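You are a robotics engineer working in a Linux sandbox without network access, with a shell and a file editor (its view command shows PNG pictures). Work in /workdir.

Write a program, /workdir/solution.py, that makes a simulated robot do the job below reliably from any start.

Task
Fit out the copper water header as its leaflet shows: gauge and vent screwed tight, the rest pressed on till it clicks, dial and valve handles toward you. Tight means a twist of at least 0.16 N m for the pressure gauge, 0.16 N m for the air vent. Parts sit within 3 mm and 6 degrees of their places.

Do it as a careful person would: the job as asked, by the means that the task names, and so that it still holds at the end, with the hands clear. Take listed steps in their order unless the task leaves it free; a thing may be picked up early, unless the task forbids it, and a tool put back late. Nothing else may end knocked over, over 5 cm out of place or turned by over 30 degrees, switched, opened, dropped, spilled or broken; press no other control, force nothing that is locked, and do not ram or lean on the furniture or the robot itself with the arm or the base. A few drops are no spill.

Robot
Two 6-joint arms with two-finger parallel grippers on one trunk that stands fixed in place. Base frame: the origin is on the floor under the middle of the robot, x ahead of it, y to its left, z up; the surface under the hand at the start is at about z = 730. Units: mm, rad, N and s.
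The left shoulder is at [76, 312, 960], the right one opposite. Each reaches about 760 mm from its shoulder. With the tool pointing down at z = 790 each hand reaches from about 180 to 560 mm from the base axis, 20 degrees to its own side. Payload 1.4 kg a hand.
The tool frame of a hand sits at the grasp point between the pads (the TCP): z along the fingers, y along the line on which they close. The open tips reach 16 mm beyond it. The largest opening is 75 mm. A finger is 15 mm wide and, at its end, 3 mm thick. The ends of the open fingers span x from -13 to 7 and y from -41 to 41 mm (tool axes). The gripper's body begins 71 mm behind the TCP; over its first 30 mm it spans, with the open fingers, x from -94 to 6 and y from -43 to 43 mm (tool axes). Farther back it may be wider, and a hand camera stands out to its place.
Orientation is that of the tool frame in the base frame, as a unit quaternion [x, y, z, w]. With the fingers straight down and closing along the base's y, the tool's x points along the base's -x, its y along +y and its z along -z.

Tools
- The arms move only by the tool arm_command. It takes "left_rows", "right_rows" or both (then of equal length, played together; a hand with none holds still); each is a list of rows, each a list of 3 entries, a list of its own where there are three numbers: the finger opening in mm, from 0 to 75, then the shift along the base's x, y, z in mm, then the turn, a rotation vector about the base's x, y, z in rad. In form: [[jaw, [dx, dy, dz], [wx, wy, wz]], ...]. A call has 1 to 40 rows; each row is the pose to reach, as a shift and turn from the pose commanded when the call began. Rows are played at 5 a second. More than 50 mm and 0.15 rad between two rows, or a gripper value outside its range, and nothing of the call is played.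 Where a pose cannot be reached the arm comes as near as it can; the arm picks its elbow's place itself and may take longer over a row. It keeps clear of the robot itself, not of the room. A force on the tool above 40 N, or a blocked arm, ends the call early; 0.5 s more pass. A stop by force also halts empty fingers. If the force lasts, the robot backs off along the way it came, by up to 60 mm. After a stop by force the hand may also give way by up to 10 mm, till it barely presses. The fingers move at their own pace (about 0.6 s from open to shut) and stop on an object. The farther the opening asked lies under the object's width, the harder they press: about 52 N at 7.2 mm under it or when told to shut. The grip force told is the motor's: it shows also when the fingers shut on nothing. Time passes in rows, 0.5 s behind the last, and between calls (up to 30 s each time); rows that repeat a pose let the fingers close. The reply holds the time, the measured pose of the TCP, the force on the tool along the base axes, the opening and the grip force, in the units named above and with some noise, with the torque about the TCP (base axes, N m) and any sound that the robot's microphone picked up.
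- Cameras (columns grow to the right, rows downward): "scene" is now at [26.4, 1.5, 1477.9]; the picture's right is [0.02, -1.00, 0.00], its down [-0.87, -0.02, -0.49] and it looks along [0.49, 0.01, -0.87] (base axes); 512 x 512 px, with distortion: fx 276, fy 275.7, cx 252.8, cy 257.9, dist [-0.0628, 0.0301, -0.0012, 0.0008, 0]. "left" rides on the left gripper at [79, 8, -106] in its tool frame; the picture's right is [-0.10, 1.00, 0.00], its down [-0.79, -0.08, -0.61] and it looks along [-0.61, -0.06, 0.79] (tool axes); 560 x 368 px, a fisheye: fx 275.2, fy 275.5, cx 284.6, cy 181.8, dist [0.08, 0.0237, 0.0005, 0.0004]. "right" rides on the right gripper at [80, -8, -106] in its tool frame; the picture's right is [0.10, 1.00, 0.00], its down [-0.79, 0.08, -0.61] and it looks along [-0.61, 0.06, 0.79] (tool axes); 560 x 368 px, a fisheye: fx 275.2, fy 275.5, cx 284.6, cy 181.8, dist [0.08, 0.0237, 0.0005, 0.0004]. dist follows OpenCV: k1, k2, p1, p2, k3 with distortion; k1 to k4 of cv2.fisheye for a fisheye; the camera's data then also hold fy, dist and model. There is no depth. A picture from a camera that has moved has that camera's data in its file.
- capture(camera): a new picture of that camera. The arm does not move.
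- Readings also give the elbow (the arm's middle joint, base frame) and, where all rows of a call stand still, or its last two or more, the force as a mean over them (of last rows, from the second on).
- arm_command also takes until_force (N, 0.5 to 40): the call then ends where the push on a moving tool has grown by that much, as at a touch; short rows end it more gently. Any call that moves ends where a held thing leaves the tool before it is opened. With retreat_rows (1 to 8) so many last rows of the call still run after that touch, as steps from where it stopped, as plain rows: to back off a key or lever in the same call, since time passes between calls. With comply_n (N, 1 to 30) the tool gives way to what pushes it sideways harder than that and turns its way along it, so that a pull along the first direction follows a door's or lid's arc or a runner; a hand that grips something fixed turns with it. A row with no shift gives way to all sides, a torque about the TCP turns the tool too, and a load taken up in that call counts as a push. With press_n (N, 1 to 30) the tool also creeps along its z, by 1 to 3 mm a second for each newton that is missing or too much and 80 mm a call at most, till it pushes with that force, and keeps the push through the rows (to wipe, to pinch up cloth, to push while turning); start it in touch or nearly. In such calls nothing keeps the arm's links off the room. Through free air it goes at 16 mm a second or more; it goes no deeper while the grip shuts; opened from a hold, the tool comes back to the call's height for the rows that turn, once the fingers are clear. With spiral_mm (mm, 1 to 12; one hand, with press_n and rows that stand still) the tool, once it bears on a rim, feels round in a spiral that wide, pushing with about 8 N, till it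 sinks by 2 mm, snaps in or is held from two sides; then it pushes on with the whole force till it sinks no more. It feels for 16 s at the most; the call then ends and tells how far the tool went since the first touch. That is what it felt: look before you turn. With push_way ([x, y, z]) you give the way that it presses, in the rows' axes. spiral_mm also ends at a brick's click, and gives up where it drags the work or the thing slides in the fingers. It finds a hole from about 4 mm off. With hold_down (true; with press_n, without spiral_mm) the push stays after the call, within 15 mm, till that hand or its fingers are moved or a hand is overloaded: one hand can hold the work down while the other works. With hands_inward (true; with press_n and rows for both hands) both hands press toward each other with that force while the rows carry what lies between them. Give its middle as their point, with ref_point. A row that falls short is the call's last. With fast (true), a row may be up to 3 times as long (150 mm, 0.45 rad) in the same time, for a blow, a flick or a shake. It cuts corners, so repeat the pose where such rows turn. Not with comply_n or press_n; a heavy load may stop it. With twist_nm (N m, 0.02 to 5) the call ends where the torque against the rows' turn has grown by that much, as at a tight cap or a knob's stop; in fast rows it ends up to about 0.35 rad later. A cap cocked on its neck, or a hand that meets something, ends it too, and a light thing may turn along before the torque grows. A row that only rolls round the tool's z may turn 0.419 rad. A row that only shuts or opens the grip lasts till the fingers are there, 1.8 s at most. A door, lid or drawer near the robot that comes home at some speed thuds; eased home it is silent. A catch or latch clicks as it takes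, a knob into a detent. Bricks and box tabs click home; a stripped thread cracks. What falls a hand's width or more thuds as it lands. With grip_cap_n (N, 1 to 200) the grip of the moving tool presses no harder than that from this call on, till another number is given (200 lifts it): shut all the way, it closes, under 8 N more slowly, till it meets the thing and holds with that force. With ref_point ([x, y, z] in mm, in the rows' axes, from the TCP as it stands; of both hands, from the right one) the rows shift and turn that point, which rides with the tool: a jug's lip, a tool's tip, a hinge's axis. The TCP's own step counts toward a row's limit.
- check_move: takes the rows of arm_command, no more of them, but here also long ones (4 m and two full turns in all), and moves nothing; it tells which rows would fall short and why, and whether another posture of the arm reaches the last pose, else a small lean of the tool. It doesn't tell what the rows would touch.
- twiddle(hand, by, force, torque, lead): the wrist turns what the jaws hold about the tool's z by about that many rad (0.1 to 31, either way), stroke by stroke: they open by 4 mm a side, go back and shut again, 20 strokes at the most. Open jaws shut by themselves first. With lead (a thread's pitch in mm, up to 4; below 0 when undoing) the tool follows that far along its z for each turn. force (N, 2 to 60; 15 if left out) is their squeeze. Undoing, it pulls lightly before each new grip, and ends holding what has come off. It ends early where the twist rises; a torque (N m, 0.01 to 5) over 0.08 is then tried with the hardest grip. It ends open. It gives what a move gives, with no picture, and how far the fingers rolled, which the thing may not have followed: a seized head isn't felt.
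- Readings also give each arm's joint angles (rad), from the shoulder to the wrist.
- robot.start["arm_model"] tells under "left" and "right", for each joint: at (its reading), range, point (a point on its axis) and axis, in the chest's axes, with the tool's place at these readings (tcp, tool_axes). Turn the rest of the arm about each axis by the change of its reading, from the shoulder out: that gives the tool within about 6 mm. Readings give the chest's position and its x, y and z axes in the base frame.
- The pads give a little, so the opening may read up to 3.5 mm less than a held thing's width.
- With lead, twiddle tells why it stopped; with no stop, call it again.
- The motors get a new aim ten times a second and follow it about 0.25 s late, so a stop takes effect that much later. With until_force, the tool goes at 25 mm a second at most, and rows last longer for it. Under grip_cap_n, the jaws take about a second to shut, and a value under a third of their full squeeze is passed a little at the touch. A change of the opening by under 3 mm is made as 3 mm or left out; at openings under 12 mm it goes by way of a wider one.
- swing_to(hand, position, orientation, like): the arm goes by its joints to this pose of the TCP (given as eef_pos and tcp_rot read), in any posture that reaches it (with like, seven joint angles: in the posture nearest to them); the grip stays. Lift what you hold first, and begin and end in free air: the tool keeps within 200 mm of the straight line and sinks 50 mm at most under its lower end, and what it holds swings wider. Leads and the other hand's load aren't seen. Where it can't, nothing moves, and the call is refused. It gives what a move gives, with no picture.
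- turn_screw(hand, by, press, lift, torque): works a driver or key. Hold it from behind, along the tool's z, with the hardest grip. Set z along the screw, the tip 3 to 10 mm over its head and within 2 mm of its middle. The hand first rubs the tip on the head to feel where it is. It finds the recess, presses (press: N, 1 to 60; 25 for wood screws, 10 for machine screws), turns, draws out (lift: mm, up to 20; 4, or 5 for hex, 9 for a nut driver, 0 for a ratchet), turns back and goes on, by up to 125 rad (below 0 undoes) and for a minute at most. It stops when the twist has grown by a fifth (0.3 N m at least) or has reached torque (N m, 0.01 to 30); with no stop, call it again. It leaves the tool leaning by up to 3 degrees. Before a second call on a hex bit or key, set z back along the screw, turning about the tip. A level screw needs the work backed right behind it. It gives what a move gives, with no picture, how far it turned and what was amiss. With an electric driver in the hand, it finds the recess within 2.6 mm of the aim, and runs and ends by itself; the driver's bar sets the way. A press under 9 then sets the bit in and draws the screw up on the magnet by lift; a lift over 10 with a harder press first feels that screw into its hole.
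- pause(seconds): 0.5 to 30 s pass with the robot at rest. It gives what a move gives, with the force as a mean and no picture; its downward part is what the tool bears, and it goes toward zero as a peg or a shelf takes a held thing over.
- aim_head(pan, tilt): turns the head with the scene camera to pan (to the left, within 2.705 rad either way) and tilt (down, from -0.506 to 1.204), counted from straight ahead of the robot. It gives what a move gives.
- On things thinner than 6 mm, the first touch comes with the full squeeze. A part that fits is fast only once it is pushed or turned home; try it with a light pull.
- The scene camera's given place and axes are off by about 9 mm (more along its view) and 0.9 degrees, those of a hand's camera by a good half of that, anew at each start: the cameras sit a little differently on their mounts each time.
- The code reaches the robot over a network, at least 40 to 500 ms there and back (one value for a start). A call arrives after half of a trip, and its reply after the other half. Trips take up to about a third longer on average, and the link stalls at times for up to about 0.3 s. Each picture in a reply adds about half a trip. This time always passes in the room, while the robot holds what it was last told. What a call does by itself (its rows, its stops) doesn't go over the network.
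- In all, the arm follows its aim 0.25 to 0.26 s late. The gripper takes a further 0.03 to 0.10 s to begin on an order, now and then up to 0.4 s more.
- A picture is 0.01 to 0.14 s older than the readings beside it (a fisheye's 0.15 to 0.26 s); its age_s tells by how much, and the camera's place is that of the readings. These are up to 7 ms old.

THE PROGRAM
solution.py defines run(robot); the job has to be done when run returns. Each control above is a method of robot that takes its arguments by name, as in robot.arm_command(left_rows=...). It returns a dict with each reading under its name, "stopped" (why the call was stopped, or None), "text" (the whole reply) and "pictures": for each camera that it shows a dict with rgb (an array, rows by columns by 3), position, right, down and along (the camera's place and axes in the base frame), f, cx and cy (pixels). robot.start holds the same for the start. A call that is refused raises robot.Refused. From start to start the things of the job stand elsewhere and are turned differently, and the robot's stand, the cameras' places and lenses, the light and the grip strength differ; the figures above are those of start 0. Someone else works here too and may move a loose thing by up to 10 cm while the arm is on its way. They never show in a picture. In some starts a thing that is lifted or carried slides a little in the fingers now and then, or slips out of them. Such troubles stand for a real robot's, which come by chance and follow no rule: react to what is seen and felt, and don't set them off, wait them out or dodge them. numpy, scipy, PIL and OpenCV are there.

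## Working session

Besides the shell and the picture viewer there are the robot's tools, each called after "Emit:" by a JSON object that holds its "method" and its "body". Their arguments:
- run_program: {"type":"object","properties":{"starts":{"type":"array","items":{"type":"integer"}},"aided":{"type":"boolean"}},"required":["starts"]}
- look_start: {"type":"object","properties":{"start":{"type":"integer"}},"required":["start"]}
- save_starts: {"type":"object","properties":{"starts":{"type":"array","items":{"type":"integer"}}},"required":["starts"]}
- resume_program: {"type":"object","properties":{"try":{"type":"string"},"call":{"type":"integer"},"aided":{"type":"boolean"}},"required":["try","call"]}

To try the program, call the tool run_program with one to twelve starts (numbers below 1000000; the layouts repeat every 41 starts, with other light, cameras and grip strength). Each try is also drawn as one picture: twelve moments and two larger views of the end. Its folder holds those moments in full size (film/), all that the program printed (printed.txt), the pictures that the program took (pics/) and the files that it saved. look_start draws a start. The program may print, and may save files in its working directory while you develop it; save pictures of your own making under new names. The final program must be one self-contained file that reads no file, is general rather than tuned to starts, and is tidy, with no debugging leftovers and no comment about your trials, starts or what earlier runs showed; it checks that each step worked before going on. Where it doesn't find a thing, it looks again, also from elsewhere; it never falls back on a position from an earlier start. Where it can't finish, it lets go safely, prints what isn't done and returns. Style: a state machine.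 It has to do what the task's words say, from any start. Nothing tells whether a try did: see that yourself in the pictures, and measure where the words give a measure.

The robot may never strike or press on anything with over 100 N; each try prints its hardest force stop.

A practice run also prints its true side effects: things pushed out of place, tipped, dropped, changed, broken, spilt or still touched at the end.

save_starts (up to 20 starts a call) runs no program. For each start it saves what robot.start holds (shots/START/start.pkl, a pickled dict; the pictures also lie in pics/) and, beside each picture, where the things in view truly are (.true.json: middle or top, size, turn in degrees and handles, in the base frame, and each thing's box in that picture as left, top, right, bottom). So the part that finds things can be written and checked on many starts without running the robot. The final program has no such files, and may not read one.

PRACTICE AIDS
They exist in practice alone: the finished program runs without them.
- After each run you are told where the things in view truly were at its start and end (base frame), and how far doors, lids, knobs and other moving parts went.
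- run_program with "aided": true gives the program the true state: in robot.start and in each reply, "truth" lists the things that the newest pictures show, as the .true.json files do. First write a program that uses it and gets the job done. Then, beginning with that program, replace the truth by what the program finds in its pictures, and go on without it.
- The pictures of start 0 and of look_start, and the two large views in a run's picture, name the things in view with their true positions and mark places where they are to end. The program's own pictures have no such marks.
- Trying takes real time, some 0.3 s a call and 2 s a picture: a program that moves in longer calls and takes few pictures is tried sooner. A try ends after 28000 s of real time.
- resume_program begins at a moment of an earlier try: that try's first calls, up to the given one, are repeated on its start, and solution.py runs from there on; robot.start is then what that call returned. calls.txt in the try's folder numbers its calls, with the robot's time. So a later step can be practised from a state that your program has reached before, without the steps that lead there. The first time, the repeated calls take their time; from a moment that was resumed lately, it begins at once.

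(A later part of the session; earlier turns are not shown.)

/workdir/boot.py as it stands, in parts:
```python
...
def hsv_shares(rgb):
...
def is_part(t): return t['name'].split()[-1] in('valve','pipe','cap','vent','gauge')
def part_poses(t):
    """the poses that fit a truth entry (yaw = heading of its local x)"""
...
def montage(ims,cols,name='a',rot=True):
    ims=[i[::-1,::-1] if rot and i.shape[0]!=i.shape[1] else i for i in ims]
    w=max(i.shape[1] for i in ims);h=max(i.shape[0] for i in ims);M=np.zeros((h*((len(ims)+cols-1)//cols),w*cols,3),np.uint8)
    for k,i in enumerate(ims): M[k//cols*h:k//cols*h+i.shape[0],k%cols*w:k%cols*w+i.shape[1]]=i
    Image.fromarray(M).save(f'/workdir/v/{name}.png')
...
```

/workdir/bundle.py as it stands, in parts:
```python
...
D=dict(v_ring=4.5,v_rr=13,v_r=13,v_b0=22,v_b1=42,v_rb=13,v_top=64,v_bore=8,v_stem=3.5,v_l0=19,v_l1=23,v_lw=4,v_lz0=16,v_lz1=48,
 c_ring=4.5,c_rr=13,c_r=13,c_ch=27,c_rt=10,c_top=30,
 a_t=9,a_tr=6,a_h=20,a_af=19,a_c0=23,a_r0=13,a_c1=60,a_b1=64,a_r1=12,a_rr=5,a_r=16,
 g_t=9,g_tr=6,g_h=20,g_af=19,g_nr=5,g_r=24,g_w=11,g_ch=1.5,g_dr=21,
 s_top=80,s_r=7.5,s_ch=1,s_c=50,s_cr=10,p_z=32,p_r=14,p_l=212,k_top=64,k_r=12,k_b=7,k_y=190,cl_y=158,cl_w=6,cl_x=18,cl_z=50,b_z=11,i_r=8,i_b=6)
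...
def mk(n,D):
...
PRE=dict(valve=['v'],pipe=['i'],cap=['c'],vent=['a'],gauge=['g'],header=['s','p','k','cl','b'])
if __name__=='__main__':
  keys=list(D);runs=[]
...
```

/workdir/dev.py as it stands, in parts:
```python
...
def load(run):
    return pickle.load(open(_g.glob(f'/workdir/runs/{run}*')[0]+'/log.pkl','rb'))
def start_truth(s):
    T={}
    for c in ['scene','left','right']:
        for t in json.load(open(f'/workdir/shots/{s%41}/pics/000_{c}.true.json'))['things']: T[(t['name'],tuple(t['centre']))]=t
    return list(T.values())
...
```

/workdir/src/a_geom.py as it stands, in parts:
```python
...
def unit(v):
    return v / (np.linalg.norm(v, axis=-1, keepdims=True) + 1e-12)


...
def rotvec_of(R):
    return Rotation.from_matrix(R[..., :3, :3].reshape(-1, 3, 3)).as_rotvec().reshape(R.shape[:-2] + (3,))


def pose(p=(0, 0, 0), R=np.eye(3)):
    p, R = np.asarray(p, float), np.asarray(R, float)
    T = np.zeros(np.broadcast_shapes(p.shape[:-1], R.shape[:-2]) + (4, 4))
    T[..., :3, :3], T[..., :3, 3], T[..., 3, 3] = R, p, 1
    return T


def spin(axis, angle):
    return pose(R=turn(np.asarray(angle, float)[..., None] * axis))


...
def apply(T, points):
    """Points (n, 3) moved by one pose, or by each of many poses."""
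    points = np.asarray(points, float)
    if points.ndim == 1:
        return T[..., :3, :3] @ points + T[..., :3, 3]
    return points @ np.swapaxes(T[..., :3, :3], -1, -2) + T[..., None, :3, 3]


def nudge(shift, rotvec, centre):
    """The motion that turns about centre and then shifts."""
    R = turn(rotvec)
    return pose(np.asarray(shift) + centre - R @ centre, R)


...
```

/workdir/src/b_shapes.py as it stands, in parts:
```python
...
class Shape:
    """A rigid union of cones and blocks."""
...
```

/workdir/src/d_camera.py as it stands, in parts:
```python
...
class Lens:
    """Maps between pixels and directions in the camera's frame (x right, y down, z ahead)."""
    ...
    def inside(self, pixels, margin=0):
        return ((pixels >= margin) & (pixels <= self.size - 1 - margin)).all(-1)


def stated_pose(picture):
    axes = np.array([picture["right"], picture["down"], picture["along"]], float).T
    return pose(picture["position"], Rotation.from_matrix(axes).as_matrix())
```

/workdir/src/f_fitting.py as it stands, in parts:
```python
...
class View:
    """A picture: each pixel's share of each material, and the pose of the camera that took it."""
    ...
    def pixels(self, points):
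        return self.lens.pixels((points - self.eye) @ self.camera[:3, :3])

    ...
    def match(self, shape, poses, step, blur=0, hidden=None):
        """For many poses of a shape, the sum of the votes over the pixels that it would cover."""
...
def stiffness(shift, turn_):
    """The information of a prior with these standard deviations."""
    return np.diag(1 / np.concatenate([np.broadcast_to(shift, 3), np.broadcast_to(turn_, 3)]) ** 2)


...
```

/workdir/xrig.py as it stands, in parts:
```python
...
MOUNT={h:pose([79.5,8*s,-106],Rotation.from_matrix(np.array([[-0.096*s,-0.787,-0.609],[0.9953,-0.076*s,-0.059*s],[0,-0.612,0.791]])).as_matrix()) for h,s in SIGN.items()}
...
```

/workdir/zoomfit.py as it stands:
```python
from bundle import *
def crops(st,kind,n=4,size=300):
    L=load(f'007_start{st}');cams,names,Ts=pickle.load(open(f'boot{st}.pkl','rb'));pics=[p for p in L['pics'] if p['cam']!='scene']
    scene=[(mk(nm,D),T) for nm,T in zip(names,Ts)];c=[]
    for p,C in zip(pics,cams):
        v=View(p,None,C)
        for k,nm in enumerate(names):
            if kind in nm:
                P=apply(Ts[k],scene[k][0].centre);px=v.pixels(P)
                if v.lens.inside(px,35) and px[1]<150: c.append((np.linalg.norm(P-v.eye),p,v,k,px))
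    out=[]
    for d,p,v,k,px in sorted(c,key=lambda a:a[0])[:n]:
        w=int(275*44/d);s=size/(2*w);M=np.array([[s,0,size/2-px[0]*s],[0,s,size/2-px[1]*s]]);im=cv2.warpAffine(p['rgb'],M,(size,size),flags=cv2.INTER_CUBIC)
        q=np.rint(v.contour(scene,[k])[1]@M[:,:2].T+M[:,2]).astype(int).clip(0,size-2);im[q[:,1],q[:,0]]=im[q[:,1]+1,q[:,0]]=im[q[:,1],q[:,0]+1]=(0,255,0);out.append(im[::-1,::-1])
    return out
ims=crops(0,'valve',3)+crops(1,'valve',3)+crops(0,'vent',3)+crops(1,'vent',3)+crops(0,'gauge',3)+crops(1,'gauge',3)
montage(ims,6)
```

View /workdir/v/a.png

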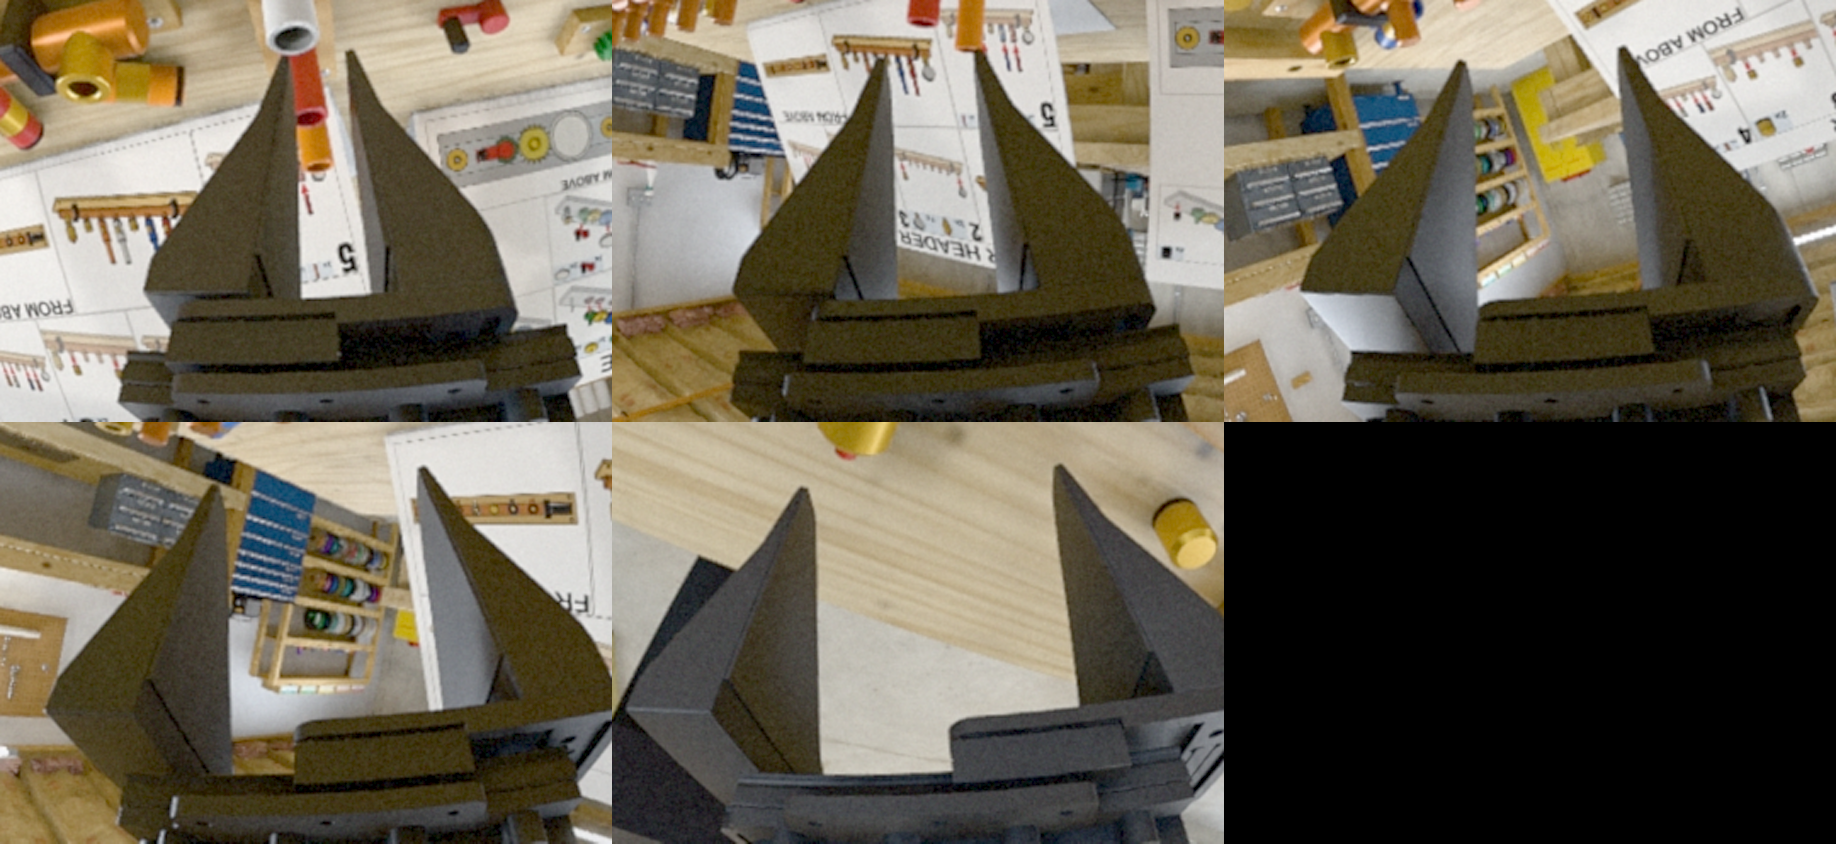

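```bash
cd /workdir && cat > t1.py <<'E'
from boot import *
for h in SIGN:
    A=[]
    for s in range(44):
        st=pickle.load(open(f'shots/{s}/start.pkl','rb')); p=st['pictures'][h]
        M=inv(Tof(st,h))@stated_pose(p); E=inv(MOUNT[h])@M
        A.append([*M[:3,3],*(rotvec_of(E)/DEG),p['f'],p['cx'],p['cy'],p['dist'][0],st[h+'_grip_width']])
    A=np.array(A);print(h,A.mean(0),A.std(0));print(A[:5])
print(st.keys(),p.keys())
E
python t1.py
```

```text
left [  79.45    7.74 -106.52   -0.01   -0.03    0.08  275.2   284.6   181.8     0.08   74.99] [1.34 1.24 0.23 0.05 0.06 0.07 0.   0.   0.   0.   0.07]
[[  78.29    6.32 -106.44    0.02   -0.01    0.09  275.2   284.6   181.8     0.08   75.  ]
 [  78.15    9.68 -106.67    0.06   -0.1     0.1   275.2   284.6   181.8     0.08   74.9 ]
 [  81.23    6.24 -106.44    0.03    0.07    0.07  275.2   284.6   181.8     0.08   74.9 ]
 [  77.69    8.83 -106.73    0.01   -0.03    0.15  275.2   284.6   181.8     0.08   75.1 ]
 [  81.5     8.06 -106.85   -0.09   -0.01    0.07  275.2   284.6   181.8     0.08   75.  ]]
right [  79.5    -7.75 -105.89   -0.      0.03   -0.06  275.2   284.6   181.8     0.08   74.99] [0.44 0.35 0.29 0.05 0.05 0.06 0.   0.   0.   0.   0.07]
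[[  79.32   -7.51 -105.75    0.03    0.12   -0.01  275.2   284.6   181.8     0.08   75.  ]
 [  79.82   -7.64 -106.01    0.09   -0.07   -0.1   275.2   284.6   181.8     0.08   74.9 ]
 [  78.71   -7.96 -105.95    0.03    0.04   -0.04  275.2   284.6   181.8     0.08   74.9 ]
 [  79.98   -7.47 -105.69   -0.06    0.06   -0.09  275.2   284.6   181.8     0.08   75.1 ]
 [  79.13   -8.15 -106.15   -0.09    0.04   -0.03  275.2   284.6   181.8     0.08   75.  ]]
dict_keys(['stopped', 'text', 'time_s', 'left_eef_pos', 'left_tcp_rot', 'left_force', 'left_moment', 'left_grip_width', 'left_grasp_force', 'left_joint angles', 'left_elbow', 'right_eef_pos', 'right_tcp_rot', 'right_force', 'right_moment', 'right_grip_width', 'right_grasp_force', 'right_joint angles', 'right_elbow', 'chest position', 'chest axes', 'head pan, tilt', 'pictures', 'arm_model']) dict_keys(['position', 'right', 'down', 'along', 'f', 'cx', 'cy', 'fy', 'dist', 'model', 'age_s', 'rgb'])
```

```bash
cd /workdir && cat > fing.py <<'E'
# fit the finger's silhouette curves (front-outer edge, back-inner edge) and per-start mounts
from boot import *
from scipy.optimize import least_squares
Z=np.array([16,14,10,4,-3,-11,-20,-30,-38,-46,-58.])
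def curves(P,w,sg):
    n=len(Z); t,xb=P[:n],P[n:2*n]; xf=P[2*n]+P[2*n+1]*Z/50
    f=np.linspace(0,n-1,4*n); I=lambda a:np.interp(f,np.arange(n),a)
    out=np.stack([I(xf),sg*(w/2+I(t)),I(Z)+P[2*n+2]],1); inn=np.stack([I(xb),sg*(w/2+0*f),I(Z)+P[2*n+2]],1)
    return out,inn
P=np.concatenate([np.interp(Z,(-58,-38,-20,-3,16),(30,27,18,8,2)),np.interp(Z,(-58,10,16),(-62,-3,0)),[5,0,0]])
data=[]
for h in SIGN:
    for s in range(44):
        st=pickle.load(open(f'shots/{s}/start.pkl','rb')); data.append(((h,s),h,st['pictures'][h]['rgb'],75.))
    for s in(0,1,21):
        for p in load(f'007_start{s}')['pics']:
            if p['cam']==h: data.append(((h,s),h,p['rgb'],p['state'][h+'_grip_width']))
lens=Lens(st['pictures']['left']);keys=sorted({d[0] for d in data});M={k:MOUNT[k[0]].copy() for k in keys}
G=[cv2.GaussianBlur(np.log(d[2].astype(np.float32).mean(2)+25),(0,0),.6) for d in data]
def proj(Mk,pts): return lens.pixels(apply(inv(Mk),pts))
def allpts(P,w,Mk):
    pts=[];nr=[];tip=[]
    for sg in(1,-1):
        o,i=curves(P,w,sg)
        for c,side in((o,sg),(i,-sg)):
            px=proj(Mk,c);t=unit(np.gradient(px,axis=0));n=t[:,::-1]*[1,-1];n*=np.sign(n[:,0].mean()*side)
            pts.append(c);nr.append(n)
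        c=o[0]*.5+i[0]*.5;c[0]=o[0,0];pts.append(np.tile(c,(6,1)));nr.append(np.tile([0,-1.],(6,1)))
    return np.vstack(pts),np.vstack(nr)
def meas(g,px,n,reach):
    s=np.arange(-reach-1,reach+1.01,.25);L=(px[:,None]+n[:,None]*s[:,None]).astype(np.float32)
    c=cv2.remap(g,L[...,0].copy(),L[...,1].copy(),cv2.INTER_CUBIC,borderMode=cv2.BORDER_REPLICATE);c=np.exp(c);d=(c[:,8:]-c[:,:-8])/(c[:,:-8]+40);d0=c[:,8:]-c[:,:-8];s=s[4:-4]
    b=np.argmax(d0*np.exp(-.5*(s/(1.5*reach))**2)*(c[:,:-8]<140),1);r=np.arange(len(b))
    return s[b],np.clip(d[r,b]-.25,0,.6)*(px[:,1]<275)*(b>0)*(b<len(s)-1)
if __name__=='__main__':
  for it,reach in enumerate([14,12,10,8,6,5,4,3,3,2,2,2]):
    N=len(P)+6*len(keys);A=np.zeros((N,N));b=np.zeros(N);R=[]
    for (k,h,rgb,w),g in zip(data,G):
        pts,n=allpts(P,w,M[k]);px=proj(M[k],pts);off,wt=meas(g,px,n,reach)
        sl=np.stack([((proj(M[k],pts+.1*e)-px)*n).sum(1)/.1 for e in np.eye(3)],1);J=np.zeros((len(pts),len(P)+6))
        for j in range(len(P)): Q=P.copy();Q[j]+=1;J[:,j]=((allpts(Q,w,M[k])[0]-pts)*sl).sum(1)
        J[:,-6:]=-np.hstack([sl,np.cross(pts-M[k][:3,3],sl)]);wt=wt/(1+(off/max(reach/2.5,.7))**2)**2
        u=np.r_[np.arange(len(P)),len(P)+6*keys.index(k)+np.arange(6)];A[np.ix_(u,u)]+=(J.T*wt)@J;b[u]+=(J.T*wt)@off;R.append(np.abs(off[wt>.05]))
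    E=[]
    for j,k in enumerate(keys):
        i=len(P)+6*j;S=stiffness(3,.35*DEG);e=np.r_[(M[k]-MOUNT[k[0]])[:3,3],rotvec_of(M[k][:3,:3]@MOUNT[k[0]][:3,:3].T)];A[i:i+6,i:i+6]+=S;b[i:i+6]-=S@e;E.append(e)
    A[:len(P),:len(P)]+=np.eye(len(P))*(3 if it>1 else 300);x=np.linalg.solve(A,b);P=P+x[:len(P)]
    for j,k in enumerate(keys): d=x[len(P)+6*j:][:6];M[k]=nudge(d[:3],d[3:],M[k][:3,3])@M[k]
    print(reach,np.median(np.concatenate(R)),np.mean(E,0),np.std(E,0)*[1,1,1,57,57,57],flush=True)
  print(Z,P[:len(Z)],P[len(Z):],sep='\n');pickle.dump((P,M),open('fing.pkl','wb'))
  ims=[]
  for i in(0,3,45,48,50,67,140,200,185):
    k,h,rgb,w=data[i];im=cv2.resize((255*(rgb[120:,100:460]/255.)**.6).astype(np.uint8),None,fx=1.7,fy=1.7,interpolation=cv2.INTER_CUBIC)
    for q in (proj(M[k],allpts(P,w,M[k])[0])-[100,120]+.5)*1.7-.5: cv2.circle(im,tuple(np.rint(q).astype(int)),1,(0,255,0),-1)
    ims.append(im)
  montage(ims,3,rot=False)
E
export OMP_NUM_THREADS=1; time python fing.py
```

```text
Traceback (most recent call last):
  File "/workdir/fing.py", line 16, in <module>
    for p in load(f'007_start{s}')['pics']:
             ~~~~^^^^^^^^^^^^^^^^^
  File "/workdir/dev.py", line 8, in load
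    return pickle.load(open(_g.glob(f'/workdir/runs/{run}*')[0]+'/log.pkl','rb'))
                       ~~~~^^^^^^^^^^^^^^^^^^^^^^^^^^^^^^^^^^^^^^^^^^^^^^^^^^^^^
FileNotFoundError: [Errno 2] No such file or directory: '/workdir/runs/007_start21/log.pkl'

real	0m0.826s
user	0m0.528s
sys	0m0.244s
```

```bash
cd /workdir && sed -i 's/for s in(0,1,21)/for s in(0,1)/; s/for i in(0,3,45,48,50,67,140,200,185)/for i in(0,3,45,48,50,67,140,200,155)/' fing.py; export OMP_NUM_THREADS=1; time python fing.py
```

```text
14 3.75 [0. 0. 0. 0. 0. 0.] [0. 0. 0. 0. 0. 0.]
12 1.5 [ 2.05 -0.08 -0.39 -0.   -0.01  0.  ] [2.53 1.81 3.61 0.58 0.6  0.35]
10 0.75 [ 2.39 -0.19 -0.53 -0.   -0.01  0.  ] [3.66 2.55 4.51 0.58 0.45 0.35]
8 0.25 [ 2.01 -0.34  0.21 -0.    0.    0.  ] [4.05 2.69 4.84 0.29 0.21 0.21]
6 0.25 [ 1.78 -0.4   0.12 -0.    0.    0.  ] [4.17 2.86 4.89 0.28 0.21 0.2 ]
5 0.25 [ 1.34 -0.37  0.04 -0.    0.    0.  ] [4.17 2.84 4.87 0.25 0.21 0.19]
4 0.25 [ 0.96 -0.36  0.03 -0.    0.    0.  ] [4.17 2.84 4.86 0.23 0.2  0.18]
3 0.25 [ 0.71 -0.32 -0.   -0.    0.    0.  ] [4.15 2.83 4.85 0.21 0.2  0.17]
3 0.25 [ 0.5  -0.31 -0.01 -0.    0.    0.  ] [4.15 2.82 4.84 0.2  0.19 0.16]
2 0.25 [ 0.36 -0.31  0.   -0.    0.    0.  ] [4.14 2.83 4.85 0.2  0.19 0.16]
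2 0.25 [ 0.24 -0.3  -0.01 -0.    0.    0.  ] [4.13 2.81 4.82 0.19 0.18 0.14]
2 0.25 [ 0.16 -0.3  -0.01 -0.    0.    0.  ] [4.12 2.81 4.81 0.18 0.17 0.14]
[ 16.  14.  10.   4.  -3. -11. -20. -30. -38. -46. -58.]
[ 2.38  3.02  3.71  4.82  6.07  7.66 11.5  15.77 19.14 22.71 24.18]
[ -3.91  -5.86  -9.45 -14.93 -19.65 -24.63 -30.49 -35.82 -43.54 -51.59 -62.     7.38   0.38  -1.22]
real	0m35.472s
user	0m34.857s
sys	0m0.594s
```

View /workdir/v/a.png

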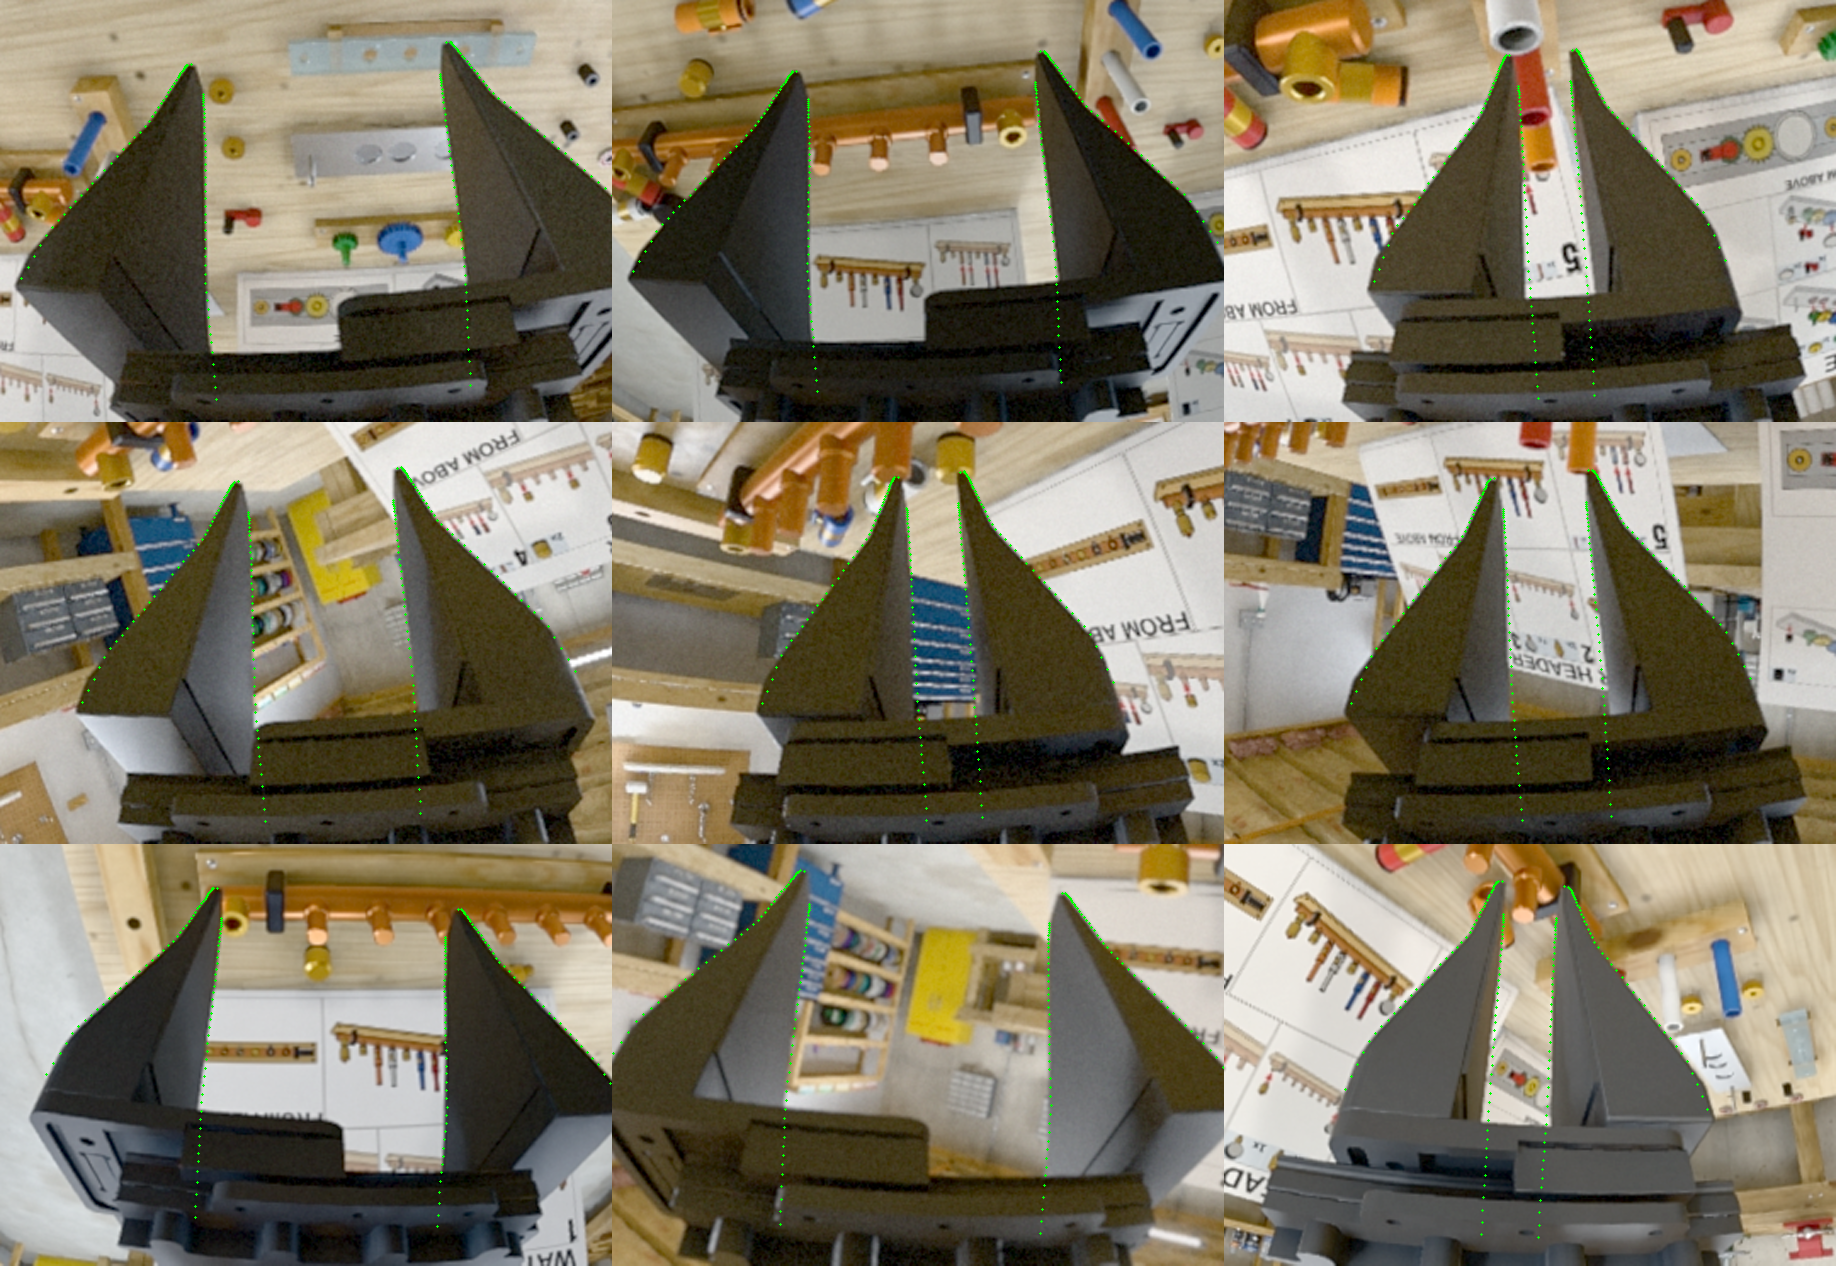

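```bash
cd /workdir && cat > t1.py <<'E'
from bundle import *
D.update(a_t=11,a_tr=5.5,a_h=23,a_af=18,a_c0=26,a_r0=13,a_c1=61,a_b1=64,a_r1=13,a_rr=5,a_r=16,v_lw=4);pickle.dump(D,open('dims.pkl','wb'))
for st in(0,1):
    L=load(f'007_start{st}');cams,names,Ts=pickle.load(open(f'boot{st}.pkl','rb'));pics=[p for p in L['pics'] if p['cam']!='scene']
    tr=[t for t in start_truth(st) if is_part(t)];tr=[None]+[t for t in tr if t['tilt']==0]+[t for t in tr if t['tilt']]
    cand={k:np.array(part_poses(t)) for k,t in enumerate(tr) if t and t['tilt'] and 'gauge' not in t['name']};S={k:0 for k in cand}
    for p,C in zip(pics,cams):
        sh=hsv_shares(p['rgb']);v=View(p,sh,C)
        for k in cand:
            s=mk(names[k],D);s=Shape([a for a in s.solids if a.material in(BLACK,)] if 'valve' in names[k] else s.solids[-1:]);S[k]=S[k]+v.match(s,cand[k],1.5,1)*6+v.match(mk(names[k],D),cand[k],3,1)
    for k in cand: 
        b=cand[k][np.argmax(S[k])];print(st,names[k],S[k].round(),(b[:3,2]@Ts[k][:3,2]).round(2),(b[:3,0]@Ts[k][:3,0]).round(2))
        if b[:3,2]@Ts[k][:3,2]<.9 or('valve' in names[k] and b[:3,0]@Ts[k][:3,0]<.9): Ts[k]=b
    pickle.dump((cams,names,Ts),open(f'boot{st}.pkl','wb'))
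E
export OMP_NUM_THREADS=1; python t1.py; python zoomfit.py
```

```text
0 red valve [-33143. -29634. -29312. -23724. -29442. -24083. -23754. -19579.] -1.0 0.83
0 blue valve [-18205. -16360. -16267. -14102. -13655. -12104. -11854.  -7865.] -1.0 0.84
0 white valve [-21971. -18480. -18194. -14863. -23948. -21241. -20878. -15949.] 1.0 0.99
0 orange valve [-16027. -13397. -13049.  -7705. -24775. -22767. -22720. -20201.] 1.0 1.0
0 air vent [ 1987. -2712.  1872. -1608.] 1.0 0.99
1 red valve [-13480. -11220. -11006.  -6889. -12671. -11111. -11019.  -8328.] 1.0 0.99
1 blue valve [-21932. -20023. -19778. -14363. -24293. -22383. -22366. -21215.] 1.0 1.0
1 white valve [-14649. -10666. -10345.  -5442. -20084. -18287. -18093. -13833.] 1.0 0.99
1 orange valve [-12665. -11296. -11111.  -4817. -11735.  -9124.  -8889.  -4250.] 1.0 0.9
1 air vent [ 5693.  -966.  4067. -3268.] 1.0 1.0
```

View /workdir/v/a.png

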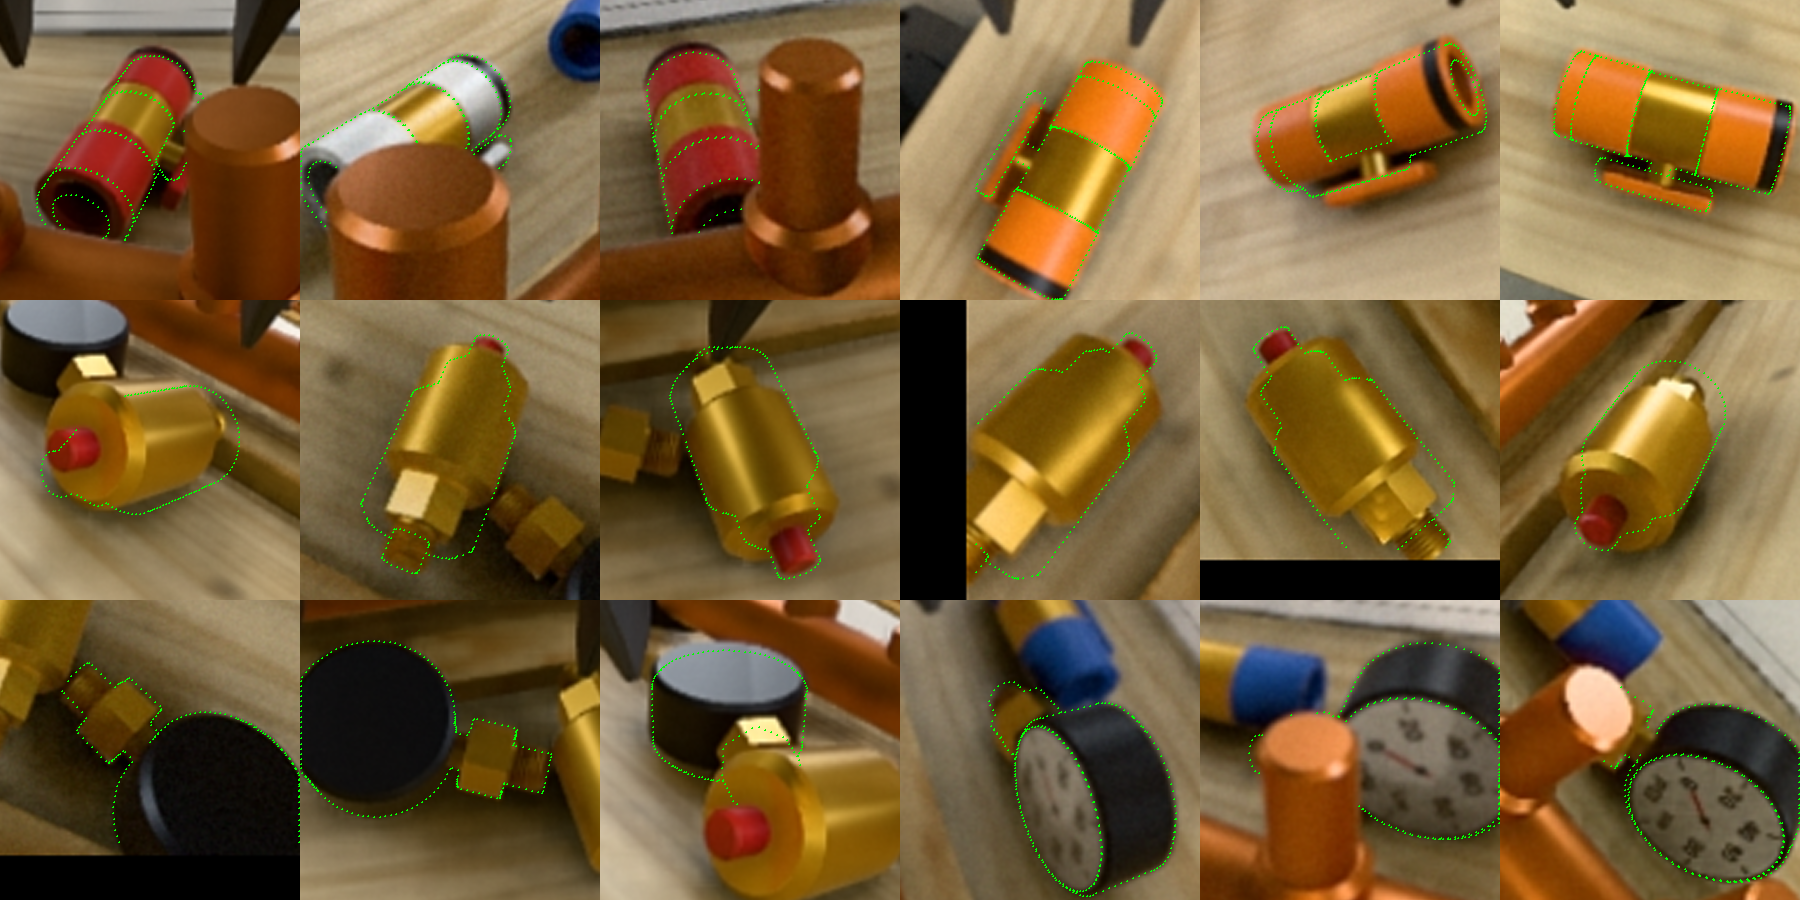

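```bash
cd /workdir && cat > t1.py <<'E'
from bundle import *
for st in(0,1):
    L=load(f'007_start{st}');cams,names,Ts=pickle.load(open(f'boot{st}.pkl','rb'));pics=[p for p in L['pics'] if p['cam']!='scene']
    ks=[k for k,n in enumerate(names) if 'valve' in n or 'vent' in n];S={k:np.zeros(2) for k in ks}
    fl=lambda k:np.array([Ts[k],Ts[k]@pose([0,0,64 if 'valve' in names[k] else 72])@spin(EX,np.pi)])
    for p,C in zip(pics,cams):
        v=View(p,None,C);f=p['rgb'].astype(float)
        for k in ks:
            for j,T in enumerate(fl(k)):
                ax=apply(T,[0,0,3 if 'valve' in names[k] else 68]);u=unit(v.eye-ax);u=unit(u-T[:3,2]*(u@T[:3,2]));q=v.pixels(ax+u*(13 if 'valve' in names[k] else 5))
                if v.lens.inside(q,3):
                    c=f[int(q[1]+.5),int(q[0]+.5)];S[k][j]+=(c.max()<60) if 'valve' in names[k] else (c[0]>2.2*c[1])
    for k in ks: print(st,names[k],S[k]);Ts[k]=fl(k)[np.argmax(S[k])]
    pickle.dump((cams,names,Ts),open(f'boot{st}.pkl','wb'))
E
export OMP_NUM_THREADS=1; python t1.py; time python bundle.py "[4,3,2,2,1.5,1.5]"; python zoomfit.py
```

```text
0 red valve [2. 8.]
0 blue valve [3. 8.]
0 white valve [21.  3.]
0 orange valve [14.  3.]
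0 air vent [ 0. 20.]
1 red valve [4. 0.]
1 blue valve [31. 17.]
1 white valve [17.  2.]
1 orange valve [ 1. 12.]
1 air vent [ 0. 30.]
4 [0.28 0.32 0.39 0.49]
3 [0.26 0.3  0.34 0.39]
2 [0.24 0.27 0.31 0.35]
2 [0.23 0.26 0.3  0.35]
1.5 [0.22 0.25 0.28 0.32]
1.5 [0.22 0.24 0.28 0.31]
{'v_ring': 5.07, 'v_rr': 12.87, 'v_r': 12.86, 'v_b0': 21.49, 'v_b1': 41.5, 'v_rb': 12.55, 'v_top': 63.05, 'v_bore': 8.37, 'v_stem': 2.93, 'v_l0': 17.98, 'v_l1': 22.64, 'v_lw': 1.18, 'v_lz0': 15.46, 'v_lz1': 47.53, 'c_ring': 4.85, 'c_rr': 13.09, 'c_r': 12.87, 'c_ch': 25.81, 'c_rt': 9.97, 'c_top': 29.12, 'a_t': 10.88, 'a_tr': 5.61, 'a_h': 22.98, 'a_af': 18.18, 'a_c0': 25.96, 'a_r0': 12.94, 'a_c1': 59.82, 'a_b1': 62.75, 'a_r1': 13.03, 'a_rr': 4.53, 'a_r': 15.77, 'g_t': 10.91, 'g_tr': 5.15, 'g_h': 23.25, 'g_af': 17.97, 'g_nr': 4.87, 'g_r': 23.79, 'g_w': 11.17, 'g_ch': 1.68, 'g_dr': 21.98, 's_top': 81.33, 's_r': 7.75, 's_ch': 1.02, 's_c': 55.13, 's_cr': 10.44, 'p_z': 33.21, 'p_r': 14.21, 'p_l': 213.34, 'k_top': 65.07, 'k_r': 11.85, 'k_b': 6.53, 'k_y': 189.98, 'cl_y': 157.97, 'cl_w': 7.31, 'cl_x': 20.18, 'cl_z': 49.69, 'b_z': 13.66, 'i_r': 7.68, 'i_b': 5.73}
[(array([510.14, -20.02, 730.  ]), np.float64(0.07662160857001987)), (array([ 559.93, -120.  ,  730.  ]), np.float64(-0.018957669004027743))]
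real	1m38.408s
user	1m37.584s
sys	0m1.324s
```

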